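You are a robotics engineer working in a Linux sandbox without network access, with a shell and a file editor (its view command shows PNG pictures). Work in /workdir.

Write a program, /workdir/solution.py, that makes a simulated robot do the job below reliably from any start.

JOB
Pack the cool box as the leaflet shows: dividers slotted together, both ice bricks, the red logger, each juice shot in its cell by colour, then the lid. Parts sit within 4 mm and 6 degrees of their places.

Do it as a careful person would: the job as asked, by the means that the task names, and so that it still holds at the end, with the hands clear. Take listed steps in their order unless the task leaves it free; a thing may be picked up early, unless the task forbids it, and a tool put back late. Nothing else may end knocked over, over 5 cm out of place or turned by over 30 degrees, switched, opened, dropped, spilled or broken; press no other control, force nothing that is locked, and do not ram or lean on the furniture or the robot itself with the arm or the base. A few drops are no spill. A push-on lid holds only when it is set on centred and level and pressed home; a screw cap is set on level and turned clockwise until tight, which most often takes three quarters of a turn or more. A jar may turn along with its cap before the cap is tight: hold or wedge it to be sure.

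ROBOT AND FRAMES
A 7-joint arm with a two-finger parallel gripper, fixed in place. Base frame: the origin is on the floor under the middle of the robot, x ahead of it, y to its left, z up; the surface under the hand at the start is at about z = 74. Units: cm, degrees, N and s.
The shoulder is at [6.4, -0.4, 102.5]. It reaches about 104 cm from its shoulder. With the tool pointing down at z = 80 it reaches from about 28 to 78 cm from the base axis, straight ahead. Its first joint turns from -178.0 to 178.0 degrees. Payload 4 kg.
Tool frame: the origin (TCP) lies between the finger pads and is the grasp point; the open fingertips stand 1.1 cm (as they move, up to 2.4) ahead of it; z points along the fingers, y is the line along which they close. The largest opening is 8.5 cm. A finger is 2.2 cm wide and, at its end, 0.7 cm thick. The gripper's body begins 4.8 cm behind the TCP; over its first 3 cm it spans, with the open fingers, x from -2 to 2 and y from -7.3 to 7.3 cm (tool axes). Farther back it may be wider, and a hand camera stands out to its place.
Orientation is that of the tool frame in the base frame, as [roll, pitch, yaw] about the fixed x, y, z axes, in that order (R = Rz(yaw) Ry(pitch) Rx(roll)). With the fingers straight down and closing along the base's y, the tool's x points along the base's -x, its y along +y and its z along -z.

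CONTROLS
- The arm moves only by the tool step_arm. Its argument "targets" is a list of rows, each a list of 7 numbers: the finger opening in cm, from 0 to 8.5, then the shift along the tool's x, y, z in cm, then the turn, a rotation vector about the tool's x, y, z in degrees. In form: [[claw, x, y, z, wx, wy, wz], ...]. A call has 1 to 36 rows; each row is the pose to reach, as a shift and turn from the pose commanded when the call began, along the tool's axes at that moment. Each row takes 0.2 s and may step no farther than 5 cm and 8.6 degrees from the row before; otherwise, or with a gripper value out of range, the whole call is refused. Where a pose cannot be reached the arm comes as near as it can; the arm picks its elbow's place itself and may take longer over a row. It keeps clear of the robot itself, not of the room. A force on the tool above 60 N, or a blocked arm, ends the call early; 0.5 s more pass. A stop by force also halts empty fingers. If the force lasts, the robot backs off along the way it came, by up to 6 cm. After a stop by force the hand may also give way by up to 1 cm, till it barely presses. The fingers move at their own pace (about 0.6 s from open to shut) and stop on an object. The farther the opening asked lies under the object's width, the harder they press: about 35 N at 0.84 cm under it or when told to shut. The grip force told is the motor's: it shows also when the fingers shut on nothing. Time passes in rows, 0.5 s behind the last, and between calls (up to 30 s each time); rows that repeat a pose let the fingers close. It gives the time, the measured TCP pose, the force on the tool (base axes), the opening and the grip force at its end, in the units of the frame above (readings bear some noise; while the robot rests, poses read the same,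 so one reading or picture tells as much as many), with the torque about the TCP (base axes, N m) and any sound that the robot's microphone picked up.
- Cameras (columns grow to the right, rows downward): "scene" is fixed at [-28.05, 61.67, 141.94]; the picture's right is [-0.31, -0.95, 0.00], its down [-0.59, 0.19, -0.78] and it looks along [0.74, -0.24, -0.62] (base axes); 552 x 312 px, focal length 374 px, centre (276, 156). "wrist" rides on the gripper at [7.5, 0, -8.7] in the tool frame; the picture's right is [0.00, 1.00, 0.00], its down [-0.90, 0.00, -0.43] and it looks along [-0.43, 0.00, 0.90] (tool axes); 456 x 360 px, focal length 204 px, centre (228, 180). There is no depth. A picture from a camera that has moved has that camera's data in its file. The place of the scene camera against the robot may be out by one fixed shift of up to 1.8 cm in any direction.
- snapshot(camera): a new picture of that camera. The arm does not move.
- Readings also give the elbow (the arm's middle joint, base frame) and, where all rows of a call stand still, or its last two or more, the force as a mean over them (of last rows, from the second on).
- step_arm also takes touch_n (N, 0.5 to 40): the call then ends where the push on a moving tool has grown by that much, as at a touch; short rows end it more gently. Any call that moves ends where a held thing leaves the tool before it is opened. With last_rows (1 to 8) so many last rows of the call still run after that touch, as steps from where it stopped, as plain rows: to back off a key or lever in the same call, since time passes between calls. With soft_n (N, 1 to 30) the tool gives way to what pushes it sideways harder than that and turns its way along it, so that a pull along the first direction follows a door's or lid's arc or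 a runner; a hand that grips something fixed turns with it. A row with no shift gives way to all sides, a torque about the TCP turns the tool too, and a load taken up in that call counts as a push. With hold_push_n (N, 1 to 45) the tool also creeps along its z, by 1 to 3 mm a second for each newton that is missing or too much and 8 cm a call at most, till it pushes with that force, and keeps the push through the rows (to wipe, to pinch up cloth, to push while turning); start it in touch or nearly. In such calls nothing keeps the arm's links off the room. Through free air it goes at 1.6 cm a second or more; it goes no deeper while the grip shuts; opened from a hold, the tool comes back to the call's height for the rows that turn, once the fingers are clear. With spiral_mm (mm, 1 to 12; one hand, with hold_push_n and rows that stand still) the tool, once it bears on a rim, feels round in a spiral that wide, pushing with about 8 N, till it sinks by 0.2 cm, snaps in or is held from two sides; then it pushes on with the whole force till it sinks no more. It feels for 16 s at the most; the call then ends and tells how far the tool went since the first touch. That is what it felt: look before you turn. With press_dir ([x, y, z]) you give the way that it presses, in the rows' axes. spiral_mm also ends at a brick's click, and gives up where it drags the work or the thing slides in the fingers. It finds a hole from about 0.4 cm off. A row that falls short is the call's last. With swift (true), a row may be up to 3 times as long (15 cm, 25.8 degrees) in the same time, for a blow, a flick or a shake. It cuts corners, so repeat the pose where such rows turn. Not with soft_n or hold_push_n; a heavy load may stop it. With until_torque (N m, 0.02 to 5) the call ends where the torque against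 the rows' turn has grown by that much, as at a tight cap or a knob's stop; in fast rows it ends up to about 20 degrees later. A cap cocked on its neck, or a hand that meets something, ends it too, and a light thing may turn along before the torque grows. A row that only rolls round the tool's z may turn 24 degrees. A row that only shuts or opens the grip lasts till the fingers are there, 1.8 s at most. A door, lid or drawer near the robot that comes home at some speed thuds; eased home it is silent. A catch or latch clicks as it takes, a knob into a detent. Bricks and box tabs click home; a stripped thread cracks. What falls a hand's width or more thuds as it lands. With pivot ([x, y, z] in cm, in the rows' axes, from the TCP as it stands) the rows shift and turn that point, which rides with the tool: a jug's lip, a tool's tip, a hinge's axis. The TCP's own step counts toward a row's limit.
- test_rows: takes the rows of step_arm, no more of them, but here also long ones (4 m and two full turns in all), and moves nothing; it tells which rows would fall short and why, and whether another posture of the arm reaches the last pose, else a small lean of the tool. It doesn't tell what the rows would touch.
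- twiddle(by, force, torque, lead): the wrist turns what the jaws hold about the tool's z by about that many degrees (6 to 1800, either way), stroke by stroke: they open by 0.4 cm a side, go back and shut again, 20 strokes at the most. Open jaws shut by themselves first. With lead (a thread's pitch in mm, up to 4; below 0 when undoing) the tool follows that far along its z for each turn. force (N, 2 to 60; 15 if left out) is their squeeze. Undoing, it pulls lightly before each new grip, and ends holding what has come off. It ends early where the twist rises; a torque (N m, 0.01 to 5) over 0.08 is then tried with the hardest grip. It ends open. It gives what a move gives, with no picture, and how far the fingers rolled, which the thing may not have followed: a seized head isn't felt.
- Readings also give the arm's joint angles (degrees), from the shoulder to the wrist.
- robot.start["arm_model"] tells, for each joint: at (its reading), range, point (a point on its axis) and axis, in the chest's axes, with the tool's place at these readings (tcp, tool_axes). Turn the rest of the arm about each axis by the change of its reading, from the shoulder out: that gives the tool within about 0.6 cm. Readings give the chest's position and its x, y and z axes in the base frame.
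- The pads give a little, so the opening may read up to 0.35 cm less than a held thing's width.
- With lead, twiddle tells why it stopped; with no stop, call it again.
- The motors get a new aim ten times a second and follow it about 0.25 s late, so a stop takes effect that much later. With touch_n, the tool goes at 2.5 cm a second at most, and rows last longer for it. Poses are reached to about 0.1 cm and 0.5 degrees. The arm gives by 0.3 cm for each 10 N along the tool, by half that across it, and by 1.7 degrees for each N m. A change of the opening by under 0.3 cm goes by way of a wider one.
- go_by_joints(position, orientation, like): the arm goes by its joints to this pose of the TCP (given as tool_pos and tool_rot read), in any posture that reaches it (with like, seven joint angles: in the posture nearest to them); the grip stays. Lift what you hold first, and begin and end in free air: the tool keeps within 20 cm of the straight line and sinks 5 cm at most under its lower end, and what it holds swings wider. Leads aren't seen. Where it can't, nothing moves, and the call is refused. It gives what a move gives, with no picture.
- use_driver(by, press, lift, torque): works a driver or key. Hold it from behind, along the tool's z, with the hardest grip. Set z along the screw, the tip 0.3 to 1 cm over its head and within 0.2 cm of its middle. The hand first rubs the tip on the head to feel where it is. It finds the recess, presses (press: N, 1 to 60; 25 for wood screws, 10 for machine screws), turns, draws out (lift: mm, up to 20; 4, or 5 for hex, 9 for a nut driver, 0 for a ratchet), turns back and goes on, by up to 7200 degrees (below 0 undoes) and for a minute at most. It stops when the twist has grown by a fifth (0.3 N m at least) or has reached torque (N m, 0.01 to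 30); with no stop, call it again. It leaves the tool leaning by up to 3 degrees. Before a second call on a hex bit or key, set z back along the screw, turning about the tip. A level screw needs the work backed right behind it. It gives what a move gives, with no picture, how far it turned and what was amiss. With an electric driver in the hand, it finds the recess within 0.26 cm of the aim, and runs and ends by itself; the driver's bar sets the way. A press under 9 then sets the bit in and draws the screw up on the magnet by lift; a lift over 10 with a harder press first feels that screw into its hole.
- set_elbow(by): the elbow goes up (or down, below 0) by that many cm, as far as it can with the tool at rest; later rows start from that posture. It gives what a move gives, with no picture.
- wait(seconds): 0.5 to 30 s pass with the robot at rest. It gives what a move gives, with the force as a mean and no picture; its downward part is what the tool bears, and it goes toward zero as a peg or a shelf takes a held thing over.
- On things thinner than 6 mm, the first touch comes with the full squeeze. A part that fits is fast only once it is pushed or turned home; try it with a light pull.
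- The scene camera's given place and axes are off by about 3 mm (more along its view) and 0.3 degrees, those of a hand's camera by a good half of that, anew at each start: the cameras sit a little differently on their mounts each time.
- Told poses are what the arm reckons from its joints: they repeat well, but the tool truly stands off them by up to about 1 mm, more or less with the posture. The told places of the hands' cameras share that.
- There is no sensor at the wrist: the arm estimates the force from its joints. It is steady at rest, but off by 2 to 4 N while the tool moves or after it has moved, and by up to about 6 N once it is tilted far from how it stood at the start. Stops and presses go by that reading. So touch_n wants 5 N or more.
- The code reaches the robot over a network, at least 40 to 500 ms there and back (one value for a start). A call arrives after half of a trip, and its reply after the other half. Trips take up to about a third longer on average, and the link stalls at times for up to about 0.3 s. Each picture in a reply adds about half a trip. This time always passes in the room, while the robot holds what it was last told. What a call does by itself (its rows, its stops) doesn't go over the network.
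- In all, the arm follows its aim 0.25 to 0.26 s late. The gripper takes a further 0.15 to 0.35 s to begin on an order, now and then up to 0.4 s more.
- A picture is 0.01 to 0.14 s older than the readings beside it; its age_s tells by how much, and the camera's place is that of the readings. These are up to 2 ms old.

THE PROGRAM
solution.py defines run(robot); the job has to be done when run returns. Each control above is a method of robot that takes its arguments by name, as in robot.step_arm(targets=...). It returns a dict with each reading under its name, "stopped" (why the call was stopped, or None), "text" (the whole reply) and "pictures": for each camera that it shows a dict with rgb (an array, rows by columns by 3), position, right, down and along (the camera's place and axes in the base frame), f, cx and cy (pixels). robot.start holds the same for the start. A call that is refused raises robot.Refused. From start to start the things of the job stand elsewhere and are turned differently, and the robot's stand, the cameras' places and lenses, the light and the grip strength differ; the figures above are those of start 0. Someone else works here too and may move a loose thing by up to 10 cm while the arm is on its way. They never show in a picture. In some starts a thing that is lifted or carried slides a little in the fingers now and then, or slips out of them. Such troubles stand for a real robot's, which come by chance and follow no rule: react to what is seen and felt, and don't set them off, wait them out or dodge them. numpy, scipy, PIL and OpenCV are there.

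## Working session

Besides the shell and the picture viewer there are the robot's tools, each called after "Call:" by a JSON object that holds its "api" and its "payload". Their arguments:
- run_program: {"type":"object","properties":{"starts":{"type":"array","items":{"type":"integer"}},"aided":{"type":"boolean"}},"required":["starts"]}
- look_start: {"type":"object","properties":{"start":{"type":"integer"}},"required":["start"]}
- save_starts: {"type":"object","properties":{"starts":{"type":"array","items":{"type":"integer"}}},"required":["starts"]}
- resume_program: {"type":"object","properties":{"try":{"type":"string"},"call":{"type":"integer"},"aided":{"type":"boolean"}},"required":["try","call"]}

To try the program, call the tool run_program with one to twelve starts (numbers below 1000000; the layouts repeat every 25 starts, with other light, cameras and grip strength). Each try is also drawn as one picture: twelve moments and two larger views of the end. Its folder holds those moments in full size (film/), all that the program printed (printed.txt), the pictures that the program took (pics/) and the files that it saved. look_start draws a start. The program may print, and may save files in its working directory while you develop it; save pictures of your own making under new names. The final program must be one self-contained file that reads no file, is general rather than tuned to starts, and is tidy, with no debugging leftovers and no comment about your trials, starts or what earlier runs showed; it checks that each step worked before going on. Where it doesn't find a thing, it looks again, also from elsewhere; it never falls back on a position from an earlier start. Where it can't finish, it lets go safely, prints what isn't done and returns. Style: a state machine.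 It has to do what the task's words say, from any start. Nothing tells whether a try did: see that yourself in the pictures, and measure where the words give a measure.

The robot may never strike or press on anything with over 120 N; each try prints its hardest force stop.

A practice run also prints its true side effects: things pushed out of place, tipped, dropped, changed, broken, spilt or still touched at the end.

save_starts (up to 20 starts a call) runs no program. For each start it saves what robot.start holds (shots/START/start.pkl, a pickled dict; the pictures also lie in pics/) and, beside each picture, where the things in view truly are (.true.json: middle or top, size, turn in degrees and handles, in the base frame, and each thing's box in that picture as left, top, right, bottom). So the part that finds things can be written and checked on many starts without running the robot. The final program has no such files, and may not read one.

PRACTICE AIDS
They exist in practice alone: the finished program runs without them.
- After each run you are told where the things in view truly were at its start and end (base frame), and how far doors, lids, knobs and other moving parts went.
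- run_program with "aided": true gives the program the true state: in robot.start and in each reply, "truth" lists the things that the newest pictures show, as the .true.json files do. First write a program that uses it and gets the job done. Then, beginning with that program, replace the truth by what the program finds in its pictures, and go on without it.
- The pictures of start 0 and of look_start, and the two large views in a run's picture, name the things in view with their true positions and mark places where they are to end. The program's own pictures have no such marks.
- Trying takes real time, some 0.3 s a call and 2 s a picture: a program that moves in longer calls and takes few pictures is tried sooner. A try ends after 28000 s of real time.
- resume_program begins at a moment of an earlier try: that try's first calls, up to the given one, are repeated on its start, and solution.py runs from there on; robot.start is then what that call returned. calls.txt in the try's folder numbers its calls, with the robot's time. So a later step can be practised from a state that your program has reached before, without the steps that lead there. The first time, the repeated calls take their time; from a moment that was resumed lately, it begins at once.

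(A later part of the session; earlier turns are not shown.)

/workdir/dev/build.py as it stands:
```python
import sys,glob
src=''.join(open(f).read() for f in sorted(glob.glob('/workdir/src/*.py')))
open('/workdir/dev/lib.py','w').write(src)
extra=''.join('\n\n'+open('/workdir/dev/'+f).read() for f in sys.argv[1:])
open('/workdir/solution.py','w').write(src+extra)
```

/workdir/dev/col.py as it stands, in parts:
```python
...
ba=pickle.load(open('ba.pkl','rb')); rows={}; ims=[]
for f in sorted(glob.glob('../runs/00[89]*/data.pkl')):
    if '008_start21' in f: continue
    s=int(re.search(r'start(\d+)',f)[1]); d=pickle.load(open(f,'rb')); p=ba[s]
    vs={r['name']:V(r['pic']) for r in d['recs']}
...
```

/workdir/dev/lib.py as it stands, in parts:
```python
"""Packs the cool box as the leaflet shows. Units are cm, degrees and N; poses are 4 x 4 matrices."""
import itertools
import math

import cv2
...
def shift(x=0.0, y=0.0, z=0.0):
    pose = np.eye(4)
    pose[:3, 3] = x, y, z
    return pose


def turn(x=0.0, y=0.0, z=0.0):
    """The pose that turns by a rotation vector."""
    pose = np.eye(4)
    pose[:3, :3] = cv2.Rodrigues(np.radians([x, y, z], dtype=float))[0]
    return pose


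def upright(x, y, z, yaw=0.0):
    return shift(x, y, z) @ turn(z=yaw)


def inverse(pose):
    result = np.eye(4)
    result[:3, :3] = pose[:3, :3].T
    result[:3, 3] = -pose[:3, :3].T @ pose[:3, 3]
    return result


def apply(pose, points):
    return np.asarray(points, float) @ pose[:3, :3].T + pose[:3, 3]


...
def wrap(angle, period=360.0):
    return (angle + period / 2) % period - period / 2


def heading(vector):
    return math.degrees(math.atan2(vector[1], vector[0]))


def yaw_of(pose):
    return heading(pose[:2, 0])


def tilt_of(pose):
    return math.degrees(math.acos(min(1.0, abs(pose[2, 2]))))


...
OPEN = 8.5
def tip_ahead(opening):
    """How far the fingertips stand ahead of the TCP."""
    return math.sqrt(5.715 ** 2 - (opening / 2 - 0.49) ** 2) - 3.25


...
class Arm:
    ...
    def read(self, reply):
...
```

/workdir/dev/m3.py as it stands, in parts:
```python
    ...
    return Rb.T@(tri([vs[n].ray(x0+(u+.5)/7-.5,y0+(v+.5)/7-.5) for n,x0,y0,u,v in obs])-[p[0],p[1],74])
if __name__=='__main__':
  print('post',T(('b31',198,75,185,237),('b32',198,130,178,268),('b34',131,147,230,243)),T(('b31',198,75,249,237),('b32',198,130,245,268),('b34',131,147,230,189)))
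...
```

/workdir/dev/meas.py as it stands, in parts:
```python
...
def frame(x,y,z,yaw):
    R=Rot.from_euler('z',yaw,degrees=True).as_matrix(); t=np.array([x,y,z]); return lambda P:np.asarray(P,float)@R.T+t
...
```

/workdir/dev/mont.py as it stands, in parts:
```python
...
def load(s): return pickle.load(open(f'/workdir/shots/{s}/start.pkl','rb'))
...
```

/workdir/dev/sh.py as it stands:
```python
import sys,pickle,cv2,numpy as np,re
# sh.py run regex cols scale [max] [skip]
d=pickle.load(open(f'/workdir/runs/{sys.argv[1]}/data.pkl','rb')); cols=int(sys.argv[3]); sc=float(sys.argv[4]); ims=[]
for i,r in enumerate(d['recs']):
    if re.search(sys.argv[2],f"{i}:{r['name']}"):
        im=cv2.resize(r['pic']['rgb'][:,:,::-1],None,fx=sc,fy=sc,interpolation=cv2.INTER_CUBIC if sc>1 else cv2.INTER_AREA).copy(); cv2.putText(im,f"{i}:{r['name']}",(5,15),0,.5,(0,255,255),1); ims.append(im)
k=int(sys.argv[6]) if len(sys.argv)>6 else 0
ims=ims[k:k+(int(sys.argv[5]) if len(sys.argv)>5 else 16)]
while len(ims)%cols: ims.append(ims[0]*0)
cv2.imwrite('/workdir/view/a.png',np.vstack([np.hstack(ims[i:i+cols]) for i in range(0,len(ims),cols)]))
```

```bash
cd /workdir && sed 's/np.float64//g; s/stopped in row/row/; s/: the force on the tool.*got//' runs/011_start14/log.txt | grep -v '^off None\|^lift None\|^carry None\|^t \|^down None\|^grip' | cut -c1-120 | head -42;  python3 dev/sh.py 011_start14 '^(13|14|15|18|19|20|23|24|25|28|29|30):' 6 .7; cd dev;  python3 - <<'E'
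from lib import *
import pickle
np.set_printoptions(precision=2,suppress=True,linewidth=160)
d=pickle.load(open(f'../runs/011_start7/data.pkl','rb'))
for r in d['recs'][6:16]:
    c=r['pic']; A=np.array([c['right'],c['down'],c['along']])
    T=np.eye(4); T[:3,:3]=A.T@np.array([[0,1,0],[-.90263,0,-.43044],[-.43044,0,.90263]])
    print(Rotation.from_matrix(T[:3,:3]).as_euler('xyz',degrees=True),Rotation.from_matrix(r['aim'][:3,:3]).as_euler('xyz',degrees=True),r['pose'][:3,3],r['aim'][:3,3])
E
```

```text
[58.469 50.455 46.47  -0.029  0.048  0.115  0.011 -0.065  0.032] {'name': 'white cool box', 'centre': [58.4, 50.4, 79.7]
== long 0.39 (180, 10, 180, 1, 1) [22.7, 57.7, 77.9] -41.0
inhand [ 0.016 -0.043 -0.082]
lower None [-0.4  0.2  0.3] left [-0.03  -0.002  0.112] 0.28
    white cool box [-0.087  0.012  5.7  ] 0.5 0
    long card divider [1.258 0.048 4.7  ] 0.5 0
== short 4.77 (180, 0, 180, -1, 1) [24.7, 51.3, 77.9] -41.0
inhand [-0.119 -0.096 -0.016]
lower row 11 [ 0.1  0.6 -2.3] left [-0.059 -0.431  0.677] 0.28
    white cool box [-0.297  0.088  5.7  ] 0.5 0
    short card divider [0.979 0.197 4.7  ] -89.5 1
== short 10.27 (180, 0, 180, -1, 1) [13.7, 56.0, 77.9] -41.0
inhand [-0.162 -0.059 -0.299]
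lower row 10 [ 0.   0.3 -1. ] left [ 0.058 -1.06   1.763] 0.28
    white cool box [-0.58   0.096  5.7  ] 0.5 0
    short card divider [0.624 0.135 4.7  ] -89.5 0
    short card divider [4.937 0.095 4.7  ] -89.5 1
== short 0.95 (180, 0, 180, -1, 1) [16.0, 58.7, 77.9] -41.0
inhand [-0.112  0.024 -0.128]
lower row 9 [-3.   0.4 -0.3] left [0.037 0.    3.251] 0.28
    white cool box [-0.58   0.096  5.7  ] 0.5 0
    short card divider [-3.125  0.161  7.7  ] -89.5 0
    short card divider [0.624 0.135 4.7  ] -89.5 0
    short card divider [5.01  0.164 4.7  ] -89.5 1
== brick 5.8 (90, 5, 0, 1, -1) [71.2, 27.8, 78.8] -44.0
inhand [-0.017  0.018 -0.395]
lower None [-0.8  1.7  3.3] left [-0.653  0.049  0.483] 1.68
    white cool box [-0.225  0.157  5.7  ] 1.5 0
    blue ice brick [0.635 6.077 6.   ] 2.5 0
== brick 5.91 (90, 20, 180, 1, 1) [75.4, 32.1, 78.8] -44.0
inhand [-0.002  0.074 -0.194]
lower row 10 [-0.2  0.6 -0.1] left [ 0.679 -0.035  1.979] 1.68
    white cool box [-0.159 -0.057  5.7  ] 1.5 0
    blue ice brick [0.7   5.863 6.   ] 1.5 0
    blue ice brick [ 1.033 -5.958  6.   ] 0.5 0
== logger 0.24 (-90, 0, 0, 1, -1) [41.8, 40.9, 78.1] 82.0
inhand [-0.048 -0.118 -0.184]
lower row 6 [-0.2 -0.1  0.3] left [ 0.011 -0.032  6.165] 3.4
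    white cool box [-0.159 -0.057  5.7  ] 1.5 0
    red temperature logger [-9.494  0.041 11.5  ] -88.5 10
== purple 0.13 (270, 10, 90, 1, 1) [59.1, 19.2, 78.6] 104.0
inhand [-0.023  0.005  0.054]
[-179.95   -9.88  139.86] [180. -10. 140.] [21.42 55.96 87.35] [21.43 56.03 87.42]
[-179.99   -9.88  139.89] [180. -10. 140.] [21.42 56.01 81.16] [21.43 56.03 81.22]
[179.94  -9.9   51.18] [180.   -10.    51.35] [50.96 42.64 92.41] [50.97 42.65 92.42]
[179.92  -9.85  51.17] [180.   -10.    51.35] [51.01 42.67 82.09] [50.97 42.65 82.12]
[179.95 -19.97  51.21] [180.   -20.    51.35] [47.84 38.79 93.31] [47.84 38.8  93.33]
[-179.68    0.04  140.05] [180.   0. 140.] [21.56 51.3  87.37] [21.51 51.31 87.45]
[-179.63    0.06  140.03] [180.   0. 140.] [21.57 51.26 81.61] [21.51 51.31 81.65]
[179.7   -0.14 -38.51] [180.     0.   -38.65] [53.01 41.6  92.83] [52.95 41.61 92.85]
[179.71  -0.14 -38.53] [180.     0.   -38.65] [52.99 41.63 82.48] [52.95 41.61 82.55]
[179.77 -20.18 -38.54] [180.   -20.   -38.65] [47.25 44.58 93.29] [47.2  44.56 93.33]
```

View /workdir/view/a.png

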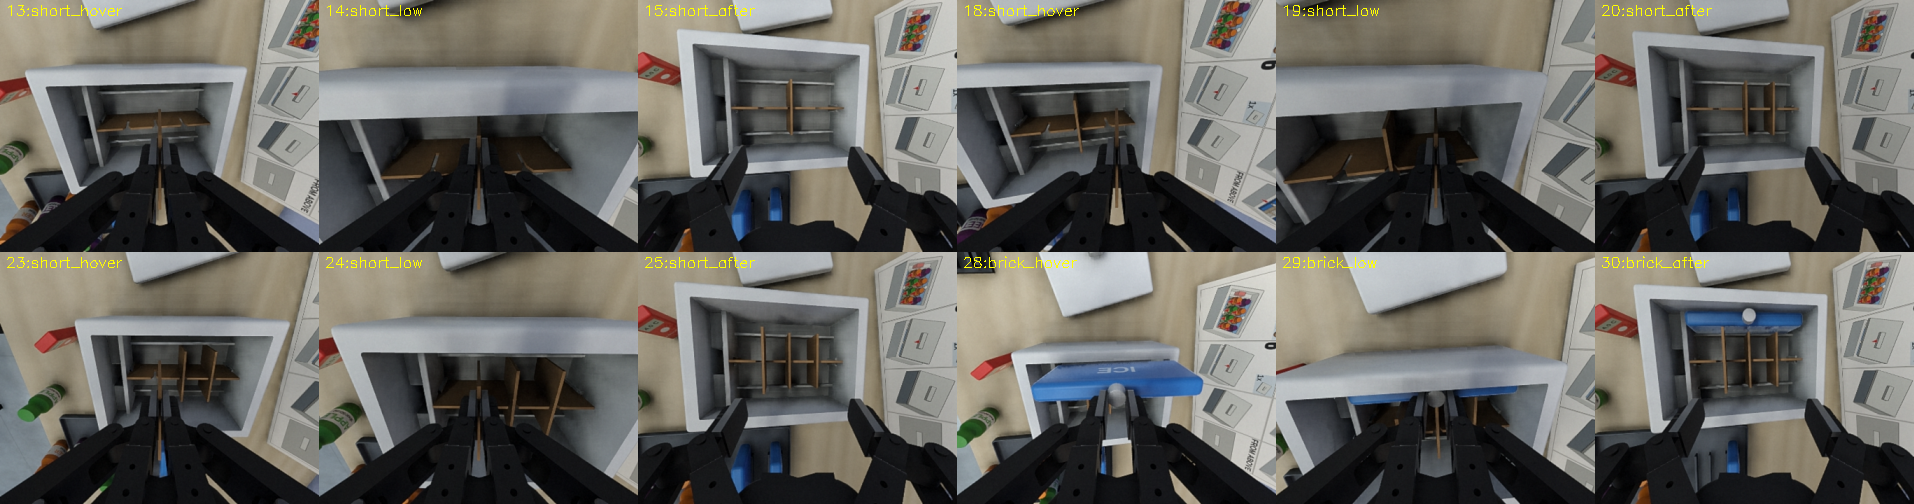

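```bash
cd /workdir/dev;  cat > r3.py <<'E'
from lib import *
import pickle,sys
np.set_printoptions(precision=2,suppress=True,linewidth=160)
for run in sys.argv[1:]:
    d=pickle.load(open(f'../runs/{run}/data.pkl','rb')); print(run)
    for r in d['recs']:
        k,_,st=r['name'].partition('_')
        if st in('grip','hover'):
            H=r['pose']@inverse(r['G']); tt=[(apply(inverse(H),u['centre'])+[0,0,u['size'][2]/2],u) for u in r['truth'] if k in u['name']]
            if not tt: continue
            q,u=min(tt,key=lambda x:np.linalg.norm(x[0])); q=inverse(r['G'])[:3,:3]@q
            print(f"{k if st=='grip' else '':7s}",q,f"yaw{wrap(u['yaw']-yaw_of(H),180):5.1f} tilt {u['tilt']}/{tilt_of(H):.0f} w{r['width']}",end=' ->' if st=='grip' else '\n')
E
python3 r3.py 011_start7 011_start14 | cut -c1-130
```

```text
011_start7
long    [ 0.09 -0.05 -0.04] yaw  0.1 tilt 0/0 w0.28 ->        [0.07 0.04 0.  ] yaw -0.2 tilt 0/0 w0.28
short   [ 0.15 -0.05 -0.04] yaw -0.1 tilt 0/0 w0.28 ->        [ 0.19  0.05 -0.03] yaw -0.5 tilt 0/0 w0.28
short   [ 0.07  0.   -0.06] yaw  0.1 tilt 0/0 w0.28 ->        [ 0.07  0.02 -0.03] yaw  0.4 tilt 0/0 w0.28
short   [-0.03  0.02 -0.04] yaw -0.2 tilt 0/0 w0.28 ->        [-0.03  0.01 -0.11] yaw  0.5 tilt 0/0 w0.28
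brick   [-0.01 -0.05 -0.02] yaw  0.0 tilt 0/0 w1.68 ->        [0.03 0.01 0.07] yaw -0.2 tilt 0/0 w1.68
brick   [ 0.06  0.05 -0.03] yaw -0.3 tilt 0/0 w1.68 ->        [ 0.08  0.03 -0.08] yaw -0.6 tilt 0/0 w1.68
logger  [-0.07 -0.17  0.25] yaw -0.9 tilt 2/1 w3.44 ->        [-0.18 -0.12  0.23] yaw -1.4 tilt 2/0 w3.44
shot    [-0.01 -0.05 -0.05] yaw  0.1 tilt 0/0 w2.76 ->        [-0.05 -0.04 -0.  ] yaw -0.2 tilt 1/0 w2.76
shot    [-0.01 -0.03 -0.1 ] yaw  0.1 tilt 0/0 w2.72 ->        [ 0.02  0.01 -0.05] yaw  0.6 tilt 0/0 w2.72
shot    [-0.08 -0.05 -0.07] yaw -0.2 tilt 0/0 w2.72 ->        [-0.12  0.03 -0.04] yaw -0.2 tilt 0/0 w2.72
shot    [ 0.04 -0.   -0.09] yaw -0.2 tilt 0/0 w2.72 ->        [-0.    0.04 -0.02] yaw -0.2 tilt 1/0 w2.72
shot    [-0.01 -0.05 -0.08] yaw -0.1 tilt 1/0 w2.72 ->        [ 0.04  0.01 -0.06] yaw -0.2 tilt 1/0 w2.72
shot    [ 0.02 -0.06 -0.12] yaw -0.0 tilt 0/0 w2.72 ->        [ 0.07  0.   -0.16] yaw -0.2 tilt 0/0 w2.72
shot    [ 0.03 -0.03 -0.05] yaw -0.1 tilt 0/0 w2.76 ->        [-0.07 -0.05 -0.06] yaw -0.1 tilt 0/0 w2.76
lid     [-0.08 -0.    0.1 ] yaw  0.2 tilt 0/0 w2.4 ->        [-0.06 -0.01  0.04] yaw  0.5 tilt 0/0 w2.4
011_start14
long    [ 0.03 -0.05  0.06] yaw -0.1 tilt 0/0 w0.28 ->        [-0.03 -0.04  0.08] yaw  0.3 tilt 0/0 w0.28
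short   [ 0.11 -0.05  0.08] yaw -0.0 tilt 0/0 w0.28 ->        [ 0.12 -0.1   0.02] yaw -0.3 tilt 7/7 w0.28
short   [ 0.17 -0.    0.2 ] yaw  0.0 tilt 0/0 w0.28 ->        [ 0.16 -0.06  0.3 ] yaw -0.4 tilt 13/13 w0.28
short   [ 0.12 -0.01  0.21] yaw -0.2 tilt 0/0 w0.28 ->        [0.11 0.02 0.13] yaw  0.1 tilt 0/0 w0.28
brick   [ 0.05  0.   -0.13] yaw  0.1 tilt 0/0 w1.68 ->        [-0.02 -0.02  0.4 ] yaw  2.7 tilt 8/8 w1.68
brick   [-0.14 -0.01  0.17] yaw  0.1 tilt 0/0 w1.68 ->        [ 0.   -0.    0.21] yaw -0.4 tilt 7/7 w1.68
logger  [0.09 0.07 0.2 ] yaw -0.5 tilt 0/0 w3.4 ->        [0.12 0.05 0.18] yaw -0.1 tilt 0/0 w3.4
shot    [ 0.03 -0.04 -0.05] yaw -0.1 tilt 0/0 w2.76 ->        [ 0.    0.02 -0.05] yaw -0.5 tilt 0/0 w2.76
shot    [ 0.   -0.06 -0.08] yaw  0.0 tilt 0/0 w2.72 ->        [ 0.07 -0.03  0.02] yaw  0.4 tilt 0/0 w2.72
shot    [-0.06  0.09 -0.08] yaw -0.2 tilt 1/0 w2.72 ->        [-0.03  0.05  0.03] yaw -0.5 tilt 1/0 w2.72
shot    [ 0.05 -0.01 -0.13] yaw -0.1 tilt 1/0 w2.72 ->        [-8.39  0.    7.47] yaw-45.6 tilt 0/0 w2.72
shot    [ 0.05  0.04 -0.12] yaw  0.1 tilt 0/0 w2.72 ->        [ 0.06  0.03 -0.13] yaw  0.5 tilt 0/0 w2.72
shot    [-0.    0.03 -0.07] yaw -0.1 tilt 1/0 w2.72 ->        [0.   0.06 0.03] yaw -0.5 tilt 0/0 w2.72
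shot    [-0.02 -0.   -0.1 ] yaw -0.3 tilt 1/0 w2.72 ->        [-0.06  0.06 -0.14] yaw -0.6 tilt 1/0 w2.72
shot    [ 0.04 -0.01 -0.09] yaw -0.1 tilt 1/0 w2.76 ->        [ 0.01  0.07 -0.09] yaw  6.4 tilt 2/1 w2.72
lid     [ 0.11 -0.11  0.22] yaw  0.1 tilt 0/4 w2.48 ->        [ 0.3  -0.02  0.14] yaw  0.3 tilt 12/2 w2.39
```

```bash
cd /workdir; for r in 011_start7 011_start14 011_start4; do grep -A2 '== logger' runs/$r/log.txt | sed 's/np.float64//g' | cut -c1-100; done; grep -A5 '== lid' runs/011_start14/log.txt | sed 's/np.float64//g' | cut -c1-100; python3 dev/sh.py 011_start7 '^(36|37|38|41|42|43|44|45|7[6-9]):' 4 1; 
```

```text
== logger 0.22 (-90, 0, 0, 1, -1) [34.4, 34.4, 78.1] -174.0
down None [-2.2  0.4  7.3] ((0.23652504396349822), (0.7683522970874302))
grip 3.44 29.7 [2.9 2.1 5.6]
== logger 0.24 (-90, 0, 0, 1, -1) [41.8, 40.9, 78.1] 82.0
down None [-1.4  0.6 -0.4] ((0.21997892056433302), (0.6713394819314409))
grip 3.4 38.9 [-0.4  1.  -0.4]
== logger 0.44 (90, 0, 0, 1, -1) [27.6, 44.3, 78.1] -58.0
down None [-1.1 -1.4  1.4] ((0.033636225364242135), (0.24502017006511684))
grip 3.4 41.4 [-1.5 -1.1  1.4]
== lid 4.89 (0, 10, 0, 1, 1) [38.0, 67.6, 76.1] 152.0
== lid 4.57 (0, 10, 0, 1, 1) [36.9, 67.7, 76.1] 154.0
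down None [-1.5  1.3 -3. ] ((0.1629596877693457), (3.8547663930782456))
grip 2.48 38.8 [-1.5  1.3  0.1]
lift None 2.48
carry None 2.39
inhand [ 0.321  0.021 -0.085]
```

View /workdir/view/a.png

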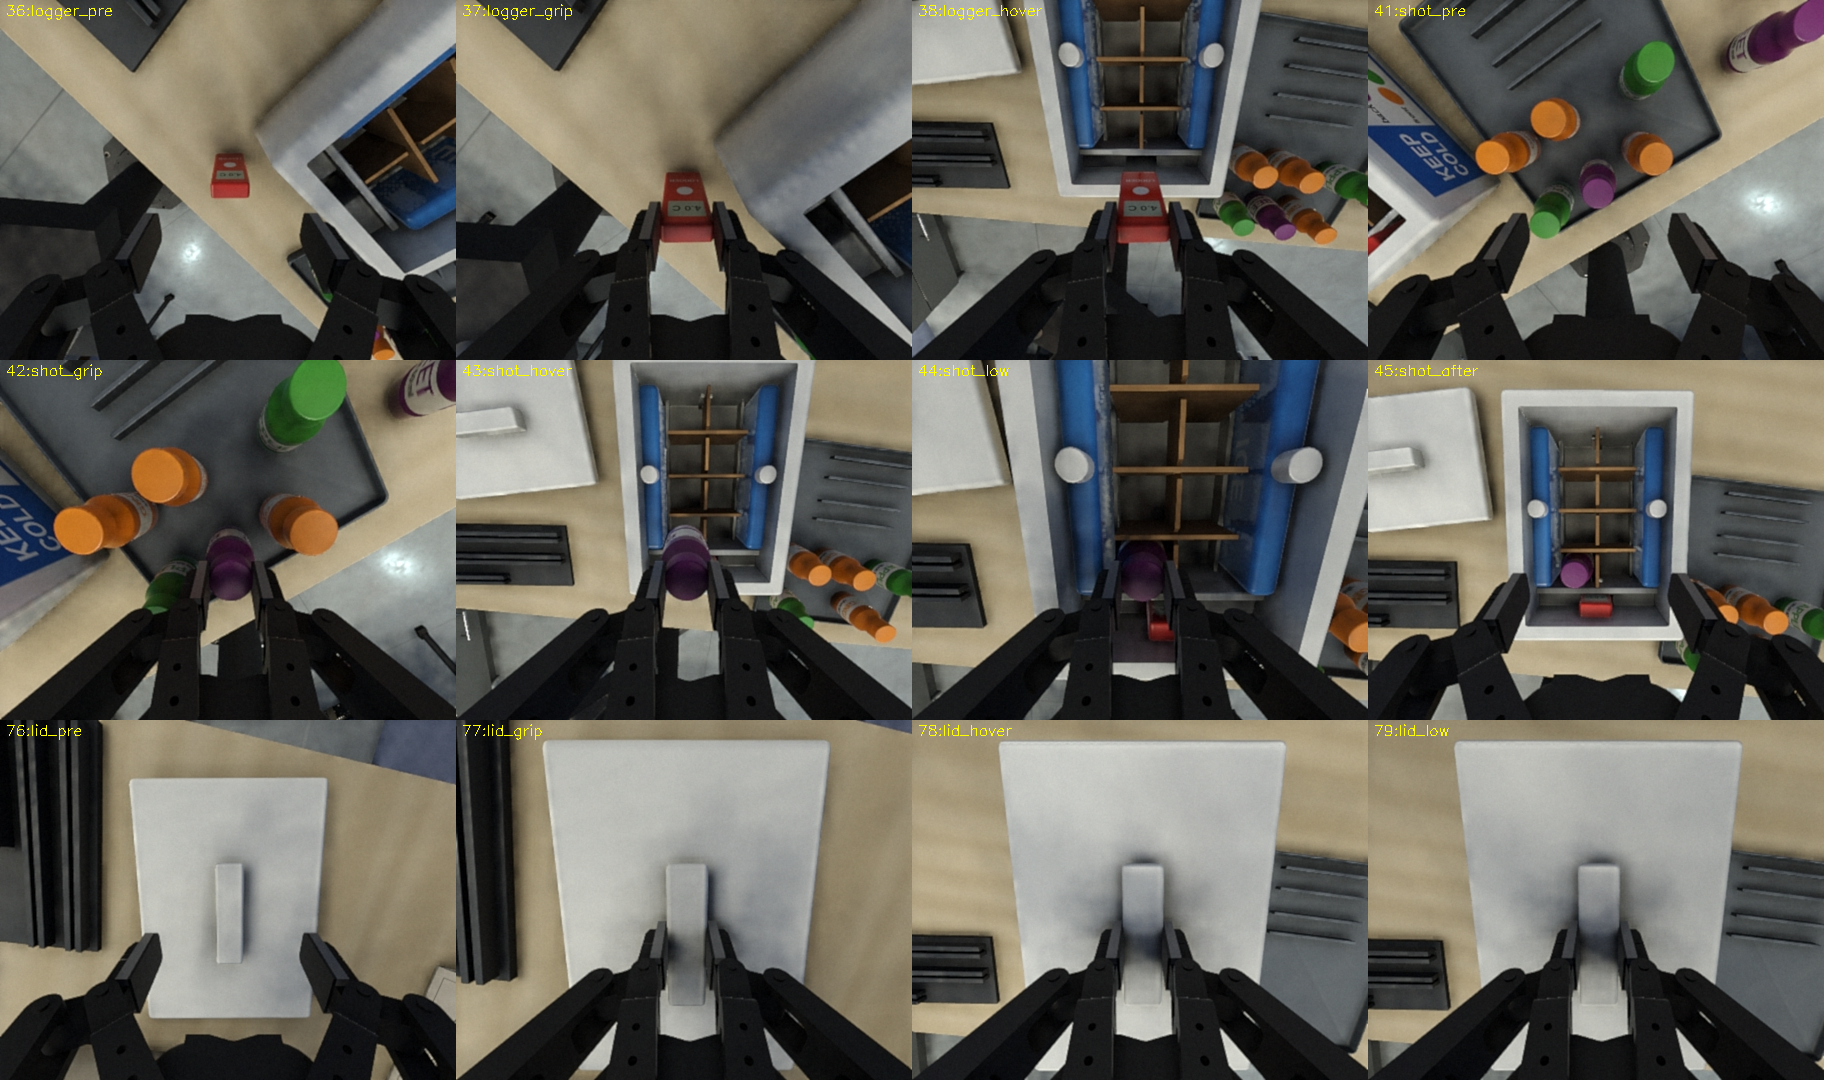

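```bash
cd /workdir/dev
cat > r4.py <<'E'
from lib import *
import pickle,json,glob
np.set_printoptions(precision=0,suppress=True,linewidth=160)
S={};Z=[]
for s in range(25):
    st=pickle.load(open(f'/workdir/shots/{s}/start.pkl','rb')); az=heading(np.array(st['tool_pos'])-[6,0,0]); Z.append([az,np.hypot(st['tool_pos'][0]-6,st['tool_pos'][1]),st['tool_pos'][2]])
    for f in glob.glob(f'/workdir/shots/{s}/pics/*.true.json'):
        for t in json.load(open(f))['things']:
            c=np.array(t['centre'])-[6,0,0]; S.setdefault(t['name'].split()[-1] if 'card' not in t['name'] else 'card',[]).append([wrap(heading(c)-az),np.hypot(*c[:2])])
print(np.array(Z).T)
for k,v in S.items(): print(k,np.min(v,0),np.median(v,0),np.max(v,0))
E
python3 r4.py
```

```text
[[ 50.  49.  61.  57.  62.  21.  38.  37.  45.  59.  -3.  70.   9.  13.  26.  43.  44.   6.  71.  24.  68.   1.  38.   6.  75.]
 [ 42.  45.  34.  34.  46.  40.  50.  41.  41.  43.  45.  35.  41.  42.  44.  41.  41.  44.  43.  43.  35.  32.  49.  40.  36.]
 [108. 102. 111. 112. 104. 109. 104. 113. 112. 108. 102. 110. 104. 108. 105. 105. 111. 102. 107. 106. 112. 112. 105. 104. 109.]]
box [-32.  53.] [ 5. 62.] [48. 73.]
lid [-8. 67.] [25. 75.] [66. 86.]
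card [-9. 43.] [37. 57.] [85. 69.]
logger [-23.  38.] [21. 50.] [61. 60.]
brick [-52.  57.] [-17.  70.] [30. 81.]
shot [-70.  34.] [-23.  56.] [43. 72.]
tray [17. 55.] [17. 55.] [17. 55.]
```

```bash
cd /workdir && cat > src/c_parts.py <<'E'


# ------------------------------------------------------------------ the hand's shape

CAMERA_AT = np.array([7.5, 0.0, -8.65])
CAMERA_TILT = 25.5

# Edges of one open finger and of the palm as the camera sees them (tool frame), the dark side on the right.
HAND_EDGES = np.array([
@EDGES@]).reshape(-1, 2, 3)


def prism(half_width, corners):
    """The corners of a solid that has this (y, z) section."""
    return np.array([(x, y, z) for x in (-half_width, half_width) for y, z in corners])


def hand_solids(opening):
    """The hand as convex solids in the tool frame."""
    y, z = opening / 2, tip_ahead(opening)
    swing = math.acos((y + 0.74) / 5.715) - 0.62
    knuckle = 3.06 + 3.18 * math.cos(swing - 0.13), -8.35 + 3.18 * math.sin(swing - 0.13)
    finger = [prism(1.1, [(y, z), (y + 0.75, z), (y + 0.95, z - 2.0), (y + 0.95, z - 3.75), (y, z - 3.75)]),
              prism(1.35, [(y + 0.1, z - 3.75), (y + 0.9, z - 2.6), (y + 1.5, z - 3.7), (y + 2.9, z - 4.6),
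                           (y + 3.1, z - 5.2), (y + 2.6, z - 5.7), (y + 0.2, z - 4.9)]),
              prism(1.95, [(y + 0.2, z - 4.1), (y + 0.8, z - 3.8), (y + 1.4, z - 4.4), (2.2, -7.8), (0.7, -7.4)]),
              prism(1.35, [(y + 3.1, z - 5.0), (y + 2.0, z - 5.2), (knuckle[0] + 0.55, knuckle[1]),
                           (knuckle[0], knuckle[1] - 0.6), (3.0, -8.9), (3.0, -7.6)])]
    palm = prism(3.1, [(1.3, -6.1), (-1.3, -6.1), (3.9, -7.4), (-3.9, -7.4), (4.2, -14.0), (-4.2, -14.0)])
    return finger + [solid * [1, -1, 1] for solid in finger] + [palm]


@functools.lru_cache(maxsize=None)
def hand_points(opening):
    """Points all over the edges of the hand and its camera."""
    camera = prism(1.6, [(-4.6, 0.6), (4.6, 0.6), (-4.6, -2.6), (4.6, -2.6)]) + CAMERA_AT
    points = np.concatenate([np.linspace(a, b, 2 + int(np.linalg.norm(a - b) / 0.7))
                             for solid in [*hand_solids(opening), camera] for a, b in itertools.combinations(solid, 2)])
    outer = np.lexsort([-np.linalg.norm(points[:, :2], axis=1)])
    return points[outer][np.unique(np.round(points[outer] / 0.7), axis=0, return_index=True)[1]]


# ------------------------------------------------------------------ the things

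TABLE = 74.0
FLOOR, CARD_TOP, RIM = 1.6, 7.8, 11.4
INNER = 10.085, 6.985
MIDDLE, PITCH = 1.3, 4.35


@dataclass(frozen=True)
class Colour:
    """A colour by its ranges of hue and saturation, and the mix of r, g and b in which it stands out."""
    name: str
    hue: tuple
    saturation: tuple
    mix: tuple


WHITE = Colour("white", (-360, 360), (-1.0, 0.14), (-0.5, 0.0, 1.5))
CARD = Colour("brown", (15, 45), (0.30, 0.68), (1.5, 0.5, -1.7))
BLUE = Colour("blue", (192, 230), (0.35, 2.0), (-1.0, 0.0, 1.2))
RED = Colour("red", (-15, 14), (0.45, 2.0), (1.4, -1.3, 0.0))
ORANGE = Colour("orange", (20, 46), (0.62, 2.0), (1.1, 0.0, -1.0))
GREEN = Colour("green", (85, 145), (0.32, 2.0), (-1.0, 2.2, -1.0))
PURPLE = Colour("purple", (275, 330), (0.28, 2.0), (1.3, -2.4, 1.3))


@dataclass(frozen=True)
class Kind:
    """A kind of thing. Its frame lies in the middle of its top, with x along its length.

    faces: its level upper faces as (x, z, half length, half width, corner radius, +1 or -1 for a hole);
    it is searched for by those at the height of the first. solids: its bulk as slabs of the same form,
    with the lowest z last.
    """
    name: str
    colour: Colour
    size: tuple
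    foot: float
    faces: tuple
    solids: tuple

    @property
    def height(self):
        return self.size[2]

    @property
    def round(self):
        return self.size[0] == self.size[1]


def juice_shot(colour):
    return Kind(f"{colour.name} juice shot", colour, (3.8, 3.8, 8.5), 0.3, ((0, 0, 1.36, 1.36, 1.36, 1),),
                ((0, 0, 1.36, 1.36, 1.36, -1.5), (0, -3.0, 1.9, 1.9, 1.9, -8.5)))


BOX = Kind("cool box", WHITE, (23.4, 17.2, RIM), 0.0, ((0, 0, *INNER, 0, -1), (0, 0, 11.45, 8.4, 0.3, 1)),
           ((0, 0, 11.7, 8.6, 0.3, -RIM),))
LID = Kind("lid", WHITE, (23.4, 17.2, 4.3), 0.0, ((0, -2.0, 11.55, 8.45, 0.3, 1),),
           ((0, -2.0, 11.7, 8.6, 0.3, -3.5), (0, 0, 4.5, 1.2, 0.1, -2.0)))
LONG_CARD = Kind("long divider", CARD, (17.4, 0.3, 6.2), 0.8,
                 tuple((side * x, 0, half, 0.15, 0, 1) for side in (-1, 1) for x, half in ((2.175, 1.6), (6.815, 1.885))),
                 ((0, 0, 8.7, 0.15, 0, -6.2),))
SHORT_CARD = Kind("short divider", CARD, (8.5, 0.3, 6.2), 0.8, ((0, 0, 4.25, 0.15, 0, 1),), ((0, 0, 4.25, 0.15, 0, -6.2),))
BRICK = Kind("ice brick", BLUE, (16.8, 2.0, 8.8), 0.4, ((0, -1.6, 8.3, 0.95, 0.5, 1),),
             ((0, -1.4, 8.4, 1.0, 0.5, -8.8), (0, 0, 0.85, 0.85, 0.85, -1.4)))
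LOGGER = Kind("logger", RED, (3.4, 1.6, 8.2), 0.3, ((0, 0, 1.65, 0.75, 0.25, 1),), ((0, 0, 1.7, 0.8, 0.25, -8.2),))
SHOTS = {colour: juice_shot(colour) for colour in (ORANGE, GREEN, PURPLE)}


def slab_distance(slab, x, y):
    """The signed distance of points from a slab's outline."""
    middle, _, length, width, radius, _ = slab
    dx, dy = np.abs(x - middle) - length + radius, np.abs(y) - width + radius
    return np.hypot(np.maximum(dx, 0), np.maximum(dy, 0)) + np.minimum(np.maximum(dx, dy), 0) - radius


def slab_outline(slab, z):
    """A slab's outline as a closed run of corners."""
    middle, _, length, width, radius, _ = slab
    steps = np.radians(np.linspace(0, 90, 1 + int(radius * 5)) if radius >= 0.2 else [45])
    return np.array([(middle + sx * (length - radius) + radius * math.cos(k * math.pi / 2 + a),
                      sy * (width - radius) + radius * math.sin(k * math.pi / 2 + a), z)
                     for k, (sx, sy) in enumerate(((1, 1), (-1, 1), (-1, -1), (1, -1))) for a in steps])


def slab_corners(slab):
    return np.concatenate([slab_outline(slab, slab[1]), slab_outline(slab, slab[5])])


@dataclass(eq=False)
class Thing:
    kind: Kind
    pose: np.ndarray
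    score: float = 0.0

    @property
    def place(self):
        return self.pose[:3, 3]

    def distance(self, points):
        """The signed distance of points from the thing."""
        x, y, z = np.moveaxis(apply(inverse(self.pose), points), -1, 0)
        distances = []
        for slab in self.kind.solids:
            level, above = slab_distance(slab, x, y), z - slab[1]
            distances.append(np.hypot(np.maximum(level, 0), np.maximum(above, 0)) + np.minimum(np.maximum(level, above), 0))
        return np.min(distances, axis=0)
E
python3 - <<'E'
import pickle,numpy as np
P,E,C0,A0=pickle.load(open('/workdir/dev/cal.pkl','rb'))
rows=['    '+' '.join('['+', '.join(f'{v:.3f}' for v in r)+'],' for r in P.reshape(-1,6)[i:i+2]) for i in range(0,11,2)]
s=open('/workdir/src/c_parts.py').read().replace('@EDGES@','\n'.join(rows).rstrip(',')); open('/workdir/src/c_parts.py','w').write(s)
s=open('/workdir/src/a_geom.py').read().replace('import itertools\nimport math\n','import functools\nimport itertools\nimport math\nfrom dataclasses import dataclass\n'); open('/workdir/src/a_geom.py','w').write(s)
E
cat > src/d_view.py <<'E'


# ------------------------------------------------------------------ pictures

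def blur(image, sigma):
    return cv2.GaussianBlur(image, (0, 0), sigma)


def between(values, limits, softness):
    return np.clip(0.5 + np.minimum(values - limits[0], limits[1] - values) / softness, 0.0, 1.0)


def sample(image, pixels):
    flat = pixels.reshape(len(pixels), -1, 2).astype(np.float32)
    return cv2.remap(image, flat, None, cv2.INTER_LINEAR).reshape(pixels.shape[:-1] + image.shape[2:])


class Lens:
    """What has been learnt about the wrist camera: how it truly sits, and the colour in which it shows white."""

    def __init__(self):
        self.error = np.eye(4)
        self.white = np.ones(3, np.float32)

    def balance(self, views):
        pixels = np.concatenate([blur(view.rgb, 1.5)[::3, ::3].reshape(-1, 3) for view in views])
        pixels = pixels[pixels.max(axis=1) < 250]
        brightest = pixels[pixels.min(axis=1) >= np.percentile(pixels.min(axis=1), 97)].mean(axis=0)
        self.white = brightest / brightest.mean()


class View:
    """A picture of the wrist camera, with the tool's pose and opening at that time."""

    def __init__(self, lens, picture, tool, opening):
        self.lens, self.tool, self.opening = lens, tool, min(opening, OPEN)
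        self.rgb = picture["rgb"].astype(np.float32)
        self.told = shift(*picture["position"])
        self.told[:3, :3] = Rotation.from_matrix(np.array([picture[axis] for axis in ("right", "down", "along")]).T).as_matrix()
        self.matrix = np.array([[picture["f"], 0, picture["cx"] - 0.5], [0, picture["f"], picture["cy"] - 0.5], [0, 0, 1]])
        self.clear = np.zeros(self.rgb.shape[:2], np.float32)
        self.clear[2:-2, 2:-2] = 1.0
        for solid in hand_solids(self.opening):
            self.hide(apply(tool, solid))

    @property
    def pose(self):
        return self.told @ self.lens.error

    def project(self, points, pose=None):
        seen = apply(inverse(self.pose if pose is None else pose), points) @ self.matrix.T
        return seen[..., :2] / np.maximum(seen[..., 2:], 0.5)

    def hide(self, corners, margin=2):
        """Marks what lies behind a convex solid as unseen."""
        hull = cv2.convexHull(np.round(self.project(corners)).astype(np.int32))
        cv2.fillConvexPoly(self.clear, hull, 0.0)
        cv2.polylines(self.clear, [hull], True, 0.0, 2 * margin)

    def sees(self, points):
        return sample(self.clear, self.project(points)) > 0.99

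    def balanced(self):
        image = self.rgb / self.lens.white
        return image / max(60.0, np.percentile(image[::4, ::4].max(axis=2), 97))

    def channel(self, colour):
        """The picture in which things of this colour are brightest."""
        return self.balanced() @ np.float32(colour.mix)

    def likeness(self, colour):
        """From 0 to 1, how well each pixel has this colour."""
        hue, saturation, value = cv2.split(cv2.cvtColor(blur(self.balanced(), 0.7), cv2.COLOR_RGB2HSV))
        middle = sum(colour.hue) / 2
        bright = between(value, (0.65, 9), 0.3) if colour is WHITE else between(value, (0.12, 9), 0.1)
        return between(middle + wrap(hue - middle), colour.hue, 8) * between(saturation, colour.saturation, 0.1) * bright

    def on_plane(self, image, corner, cell, count):
        """The image laid on a level square grid that starts at the corner."""
        back = inverse(self.pose)
        mapping = self.matrix @ np.c_[back[:3, :2] * cell, apply(back, corner)]
        flat = cv2.warpPerspective(image, mapping, (count, count), flags=cv2.INTER_LINEAR | cv2.WARP_INVERSE_MAP)
        steps = np.arange(count, dtype=np.float32)
        return flat * (mapping[2, 0] * steps + mapping[2, 1] * steps[:, None] + mapping[2, 2] > 1.0)


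# ------------------------------------------------------------------ searching

def evidence(views, colour, corner, cell, count):
    """Two maps of a level plane: where the views agree on outlines of this colour, and on the colour itself."""
    slope_x, slope_y, tint, seen = np.zeros((4, count, count), np.float32)
    for view in views:
        clear = view.on_plane(cv2.erode(view.clear, np.ones((3, 3))), corner, cell, count) > 0.99
        flat = blur(view.on_plane(view.channel(colour), corner, cell, count), 0.7)
        down, across = np.gradient(flat)
        weight = clear / (np.hypot(down, across) + 0.02)
        slope_x += across * weight
        slope_y += down * weight
        tint += view.on_plane(view.likeness(colour), corner, cell, count) * clear
        seen += clear
    share = 1 / np.maximum(seen, 1.0 if len(views) == 1 else 1.5)
    outline = -np.gradient(slope_x * share, axis=1) - np.gradient(slope_y * share, axis=0)
    return outline, tint * share


def search(views, kind, centre, span, cell, yaws=None, top=None, most=1):
    """The best matches of a kind's upper faces within a square, best first."""
    top = TABLE + kind.foot + kind.height if top is None else top
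    faces = [face for face in kind.faces if face[1] == kind.faces[0][1]]
    size = math.hypot(*kind.size[:2]) / 2
    margin = int(size / cell) + 3
    half = int(span / cell) + margin
    corner = np.array([centre[0] - half * cell, centre[1] - half * cell, top + faces[0][1]])
    outline, tint = evidence(views, kind.colour, corner, cell, 2 * half + 1)
    rows, columns = np.nonzero(blur(tint, 1.0) > 0.2)
    if not len(rows):
        return []
    first = np.maximum([rows.min() - margin, columns.min() - margin], 0)
    window = slice(first[0], rows.max() + margin + 1), slice(first[1], columns.max() + margin + 1)
    if yaws is None:
        yaws = (0.0, 180.0)
    step = min(6.0, math.degrees(1.5 * cell / size))
    x, y = np.meshgrid(*[np.arange(-margin, margin + 1) * cell] * 2)
    best, best_yaw = np.zeros((2, *outline[window].shape), np.float32)
    for yaw in [0.0] if kind.round else np.arange(*yaws, step):
        c, s = math.cos(math.radians(yaw)), math.sin(math.radians(yaw))
        shape = sum(face[5] * np.clip(0.5 - slab_distance(face, c * x + s * y, c * y - s * x) / cell, 0, 1) for face in faces)
        edges = cv2.filter2D(outline[window], -1, shape / np.hypot(*np.gradient(shape)).sum(), borderType=cv2.BORDER_CONSTANT)
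        filled = cv2.filter2D(tint[window], -1, shape / shape.sum(), borderType=cv2.BORDER_CONSTANT)
        score = edges * np.minimum(1.0, filled / 0.7)
        best_yaw[score > best] = yaw
        best = np.maximum(best, score)
    rows, columns = np.nonzero((best > 0.05) & (best == cv2.dilate(best, np.ones((5, 5)))))
    found = []
    for k in np.argsort(-best[rows, columns])[:400]:
        place = corner[:2] + cell * (first[::-1] + [columns[k], rows[k]])
        thing = Thing(kind, upright(*place, top, best_yaw[rows[k], columns[k]]), float(best[rows[k], columns[k]]))
        if np.abs(place - centre[:2]).max() <= span and not any(overlap(thing, other) for other in found):
            found.append(thing)
        if len(found) == most:
            break
    return found


def overlap(a, b):
    """Whether two things would stand in each other."""
    def intrudes(thing, other):
        length, width, _ = thing.kind.size
        spine = np.linspace([-1, 0, 0], [1, 0, 0], 9) * (length - width) / 2
        x, y, _ = apply(inverse(other.pose) @ thing.pose, spine).T
        return min(slab_distance(slab, x, y).min() for slab in other.kind.solids) < max(0.5, width / 2 - 0.8)
    return intrudes(a, b) and intrudes(b, a)
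E
python3 dev/build.py; cd dev; cat > t1.py <<'E'
from lib import *
import pickle,glob,re,time,sys
np.set_printoptions(precision=2,suppress=True,linewidth=160)
_,E,_,_=pickle.load(open('cal.pkl','rb'))
def lens_of(s):
    L=Lens(); e=E[s]; L.error=shift(*e[:3])@turn(*-e[3:]); return L
KINDS={'cool box':(BOX,1),'lid':(LID,1),'long':(LONG_CARD,1),'short':(SHORT_CARD,3),'brick':(BRICK,2),'logger':(LOGGER,1),'orange':(SHOTS[ORANGE],4),'green':(SHOTS[GREEN],2),'purple':(SHOTS[PURPLE],2)}
def truths(d,recs):
    T=[]
    for r in [d['start']]+recs:
        for t in r['truth']:
            if not any(u['name']==t['name'] and np.linalg.norm(np.subtract(u['centre'],t['centre']))<1.5 for u in T): T.append(t)
    return T
def load(f):
    s=int(re.search(r'start(\d+)',f)[1]); return s,pickle.load(open(f,'rb'))
FILES=[f for f in sorted(glob.glob('../runs/00[89]*/data.pkl'))+['../runs/010_start24/data.pkl'] if '008_start21' not in f]
if __name__=='__main__':
  for f in FILES:
    s,d=load(f); L=lens_of(s); rs=[r for r in d['recs'] if 'survey' in r['name']]; vs=[View(L,r['pic'],r['pose'],r['width']) for r in rs]; L.balance(vs); T=truths(d,d['recs'][:14] if '010' not in f else rs)
    print(s,L.white,end=' '); t0=time.time(); c=np.array([t for t in T if 'cool box' in t['name']][0]['centre'])
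    for n,(k,m) in KINDS.items():
        F=search(vs,k,c,50,.25,most=m+1); tt=[t for t in T if n in t['name'] and 'leaf' not in t['name']]
        print(n[:3],*[f"{x.score:.2f}"[1:]+('' if min(np.linalg.norm(x.place[:2]-t['centre'][:2]) for t in tt)<.7 else '*') for x in F],end=' | ')
    print(round(time.time()-t0))
E
python3 t1.py
```

```text
1 [1.   1.01 0.98] coo .77 .11* | lid .84 .23* | lon .60 .56* | sho .58 .57 .54* .46 | bri .71 .71 .09* | log .88 .13* | ora .86 .85 .84 .84 .16* | gre .86 .50 .17* | pur .85* .51 | 12
14 [0.98 1.   1.01] coo .72 .13* | lid .86 .23* | lon .61* .59 | sho .68* .68 .63* .55* | bri .73 .69 .07* | log .81 .11* | ora .87 .84 .83 .83 .22* | gre .87 .71 .07* | pur .87 .86 .07* | 12
10 [0.99 1.01 1.  ] coo .70 .11* | lid .82 .27* | lon .59 .55* | sho .64 .64* .60 .51 | bri .70 .66 .08* | log .76 .15* | ora .87 .85 .84 .81 .22* | gre .87 .77 .11* | pur .86* .79 .19* | 10
11 [0.95 1.02 1.03] coo .73 .15* | lid .86 .26* | lon .70 .35* | sho .74* .50 .43 .37 | bri .75 .73 .06* | log .51 .17* | ora .86 .85 .84 .70 .20* | gre .86 .52 .08* | pur .86 .85* .16* | 14
16 [1.01 1.01 0.98] coo .77 .09* | lid .81 .20* | lon .60 .53* | sho .58* .57 .49* .45* | bri .75 .75 .07* | log .80 .06* | ora .87 .86 .85 .82 .20* | gre .87 .85 | pur .85 .81* .19* | 13
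18 [1.02 1.   0.98] coo .76 .14* | lid .85 .32* | lon .62 .53* | sho .65 .63 .59* .57* | bri .75 .74 | log .63 .07* | ora .86 .85 .57 .48 .15* | gre .85 .18* .17* | pur .81 .73* .16* | 15
21 [0.98 1.01 1.02] coo .71 .10* | lid .81 .33* | lon .58 .47* | sho .62* .61 .37 .30 | bri .78 .74 | log .55 | ora .72 .52 .50 .42* .08* | gre .86 .51 | pur .84* .50 .18* | 12
24 [0.99 1.01 1.  ] coo .76 .10* | lid .83 .21* | lon .46* .45 | sho .65 .62 .50 .49* | bri .80 .78 .06* | log .50 .05* | ora .86 .81 .74 .51 .20* | gre .87 .53 .05* | pur .86* .52 | 14
4 [0.96 1.01 1.04] coo .78 .14* | lid .85 .37* | lon .64 .54* | sho .68 .68 .63* .61 | bri .76 .75 | log .56 .06* | ora .86 .86 .85 .60 .15* | gre .86 .19* .09* | pur .76* .52 .12* | 13
7 [1.01 1.01 0.98] coo .76 .13* | lid .85 .24* | lon .61 .57* | sho .63* .61 .59 .59 | bri .69 .69 .05* | log .50 | ora .86 .85 .82 .49 .14* | gre .86 .19* | pur .85 .83* .16* | 13
24 [0.99 1.01 1.  ] coo .76 .10* | lid .83 .21* | lon .46* .45 | sho .65 .61 .50 .47* | bri .80 .79 .06* | log .50 .05* | ora .86 .81 .73 .50 .20* | gre .87 .53 | pur .86* .53 .11* | 14
```

```bash
cd /workdir/dev; cat > t2.py <<'E'
from t1 import *
K=dict(long=LONG_CARD,short=SHORT_CARD,brick=BRICK,logger=LOGGER,shot=SHOTS[ORANGE],lid=LID)
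def zoom(v,c,half,sc,polys=(),dots=(),txt='',gamma=.7):
    x0,y0=np.round(np.array(c)-half).astype(int); M=np.array([[sc,0,(-x0+.5)*sc-.5],[0,sc,(-y0+.5)*sc-.5]],float); n=int(2*half*sc)
    im=cv2.warpAffine((255*(v.rgb[:,:,::-1]/255)**gamma).astype('u1'),M,(n,n),flags=cv2.INTER_CUBIC)
    for p in polys: cv2.polylines(im,[np.round((p@M[:,:2].T+M[:,2])*16).astype('i4')],True,(0,255,0),1,cv2.LINE_AA,4)
    for p,col in dots:
        for u in p: cv2.circle(im,tuple(np.round((u@M[:,:2].T+M[:,2])*16).astype(int)),20,col,-1,cv2.LINE_AA,4)
    cv2.putText(im,txt,(3,14),0,.5,(0,255,255),1); return im
def hull(v,P): u=v.project(P).astype('f'); return cv2.convexHull(u)[:,0]
def grid(ims,cols):
    ims=list(ims)
    while len(ims)%cols: ims.append(ims[0]*0)
    cv2.imwrite('/workdir/view/a.png',np.vstack([np.hstack(ims[i:i+cols]) for i in range(0,len(ims),cols)]))
if __name__=='__main__':
    s,d=load('../runs/011_start7/data.pkl'); L=lens_of(s); ims=[]
    for i,half,sc in((27,130,1.8),(28,130,1.8),(37,58.5,4),(38,58.5,4),(47,58.5,4),(48,58.5,4),(77,130,1.8),(46,58.5,4)):
        r=d['recs'][i]; v=View(L,r['pic'],r['pose'],r['width']); k=K[r['name'].split('_')[0]]; O=r['O'] if 'hover' not in r['name'] else r['pose']@inverse(r['G'])
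        ims.append(zoom(v,v.project(apply(O,[0,0,-2])),half,sc,[hull(v,apply(O,slab_corners(x))) for x in k.solids],txt=r['name']))
    for i in(6,8,28,38):
        r=d['recs'][i]; v=View(L,r['pic'],r['pose'],r['width'])
        ims.append(zoom(v,[117,243],117,2,[hull(v,apply(v.tool,x)) for x in hand_solids(v.opening)],txt=r['name'],gamma=.5))
    grid(ims,4)
E
python3 t2.py
```

```text
(no output)
```

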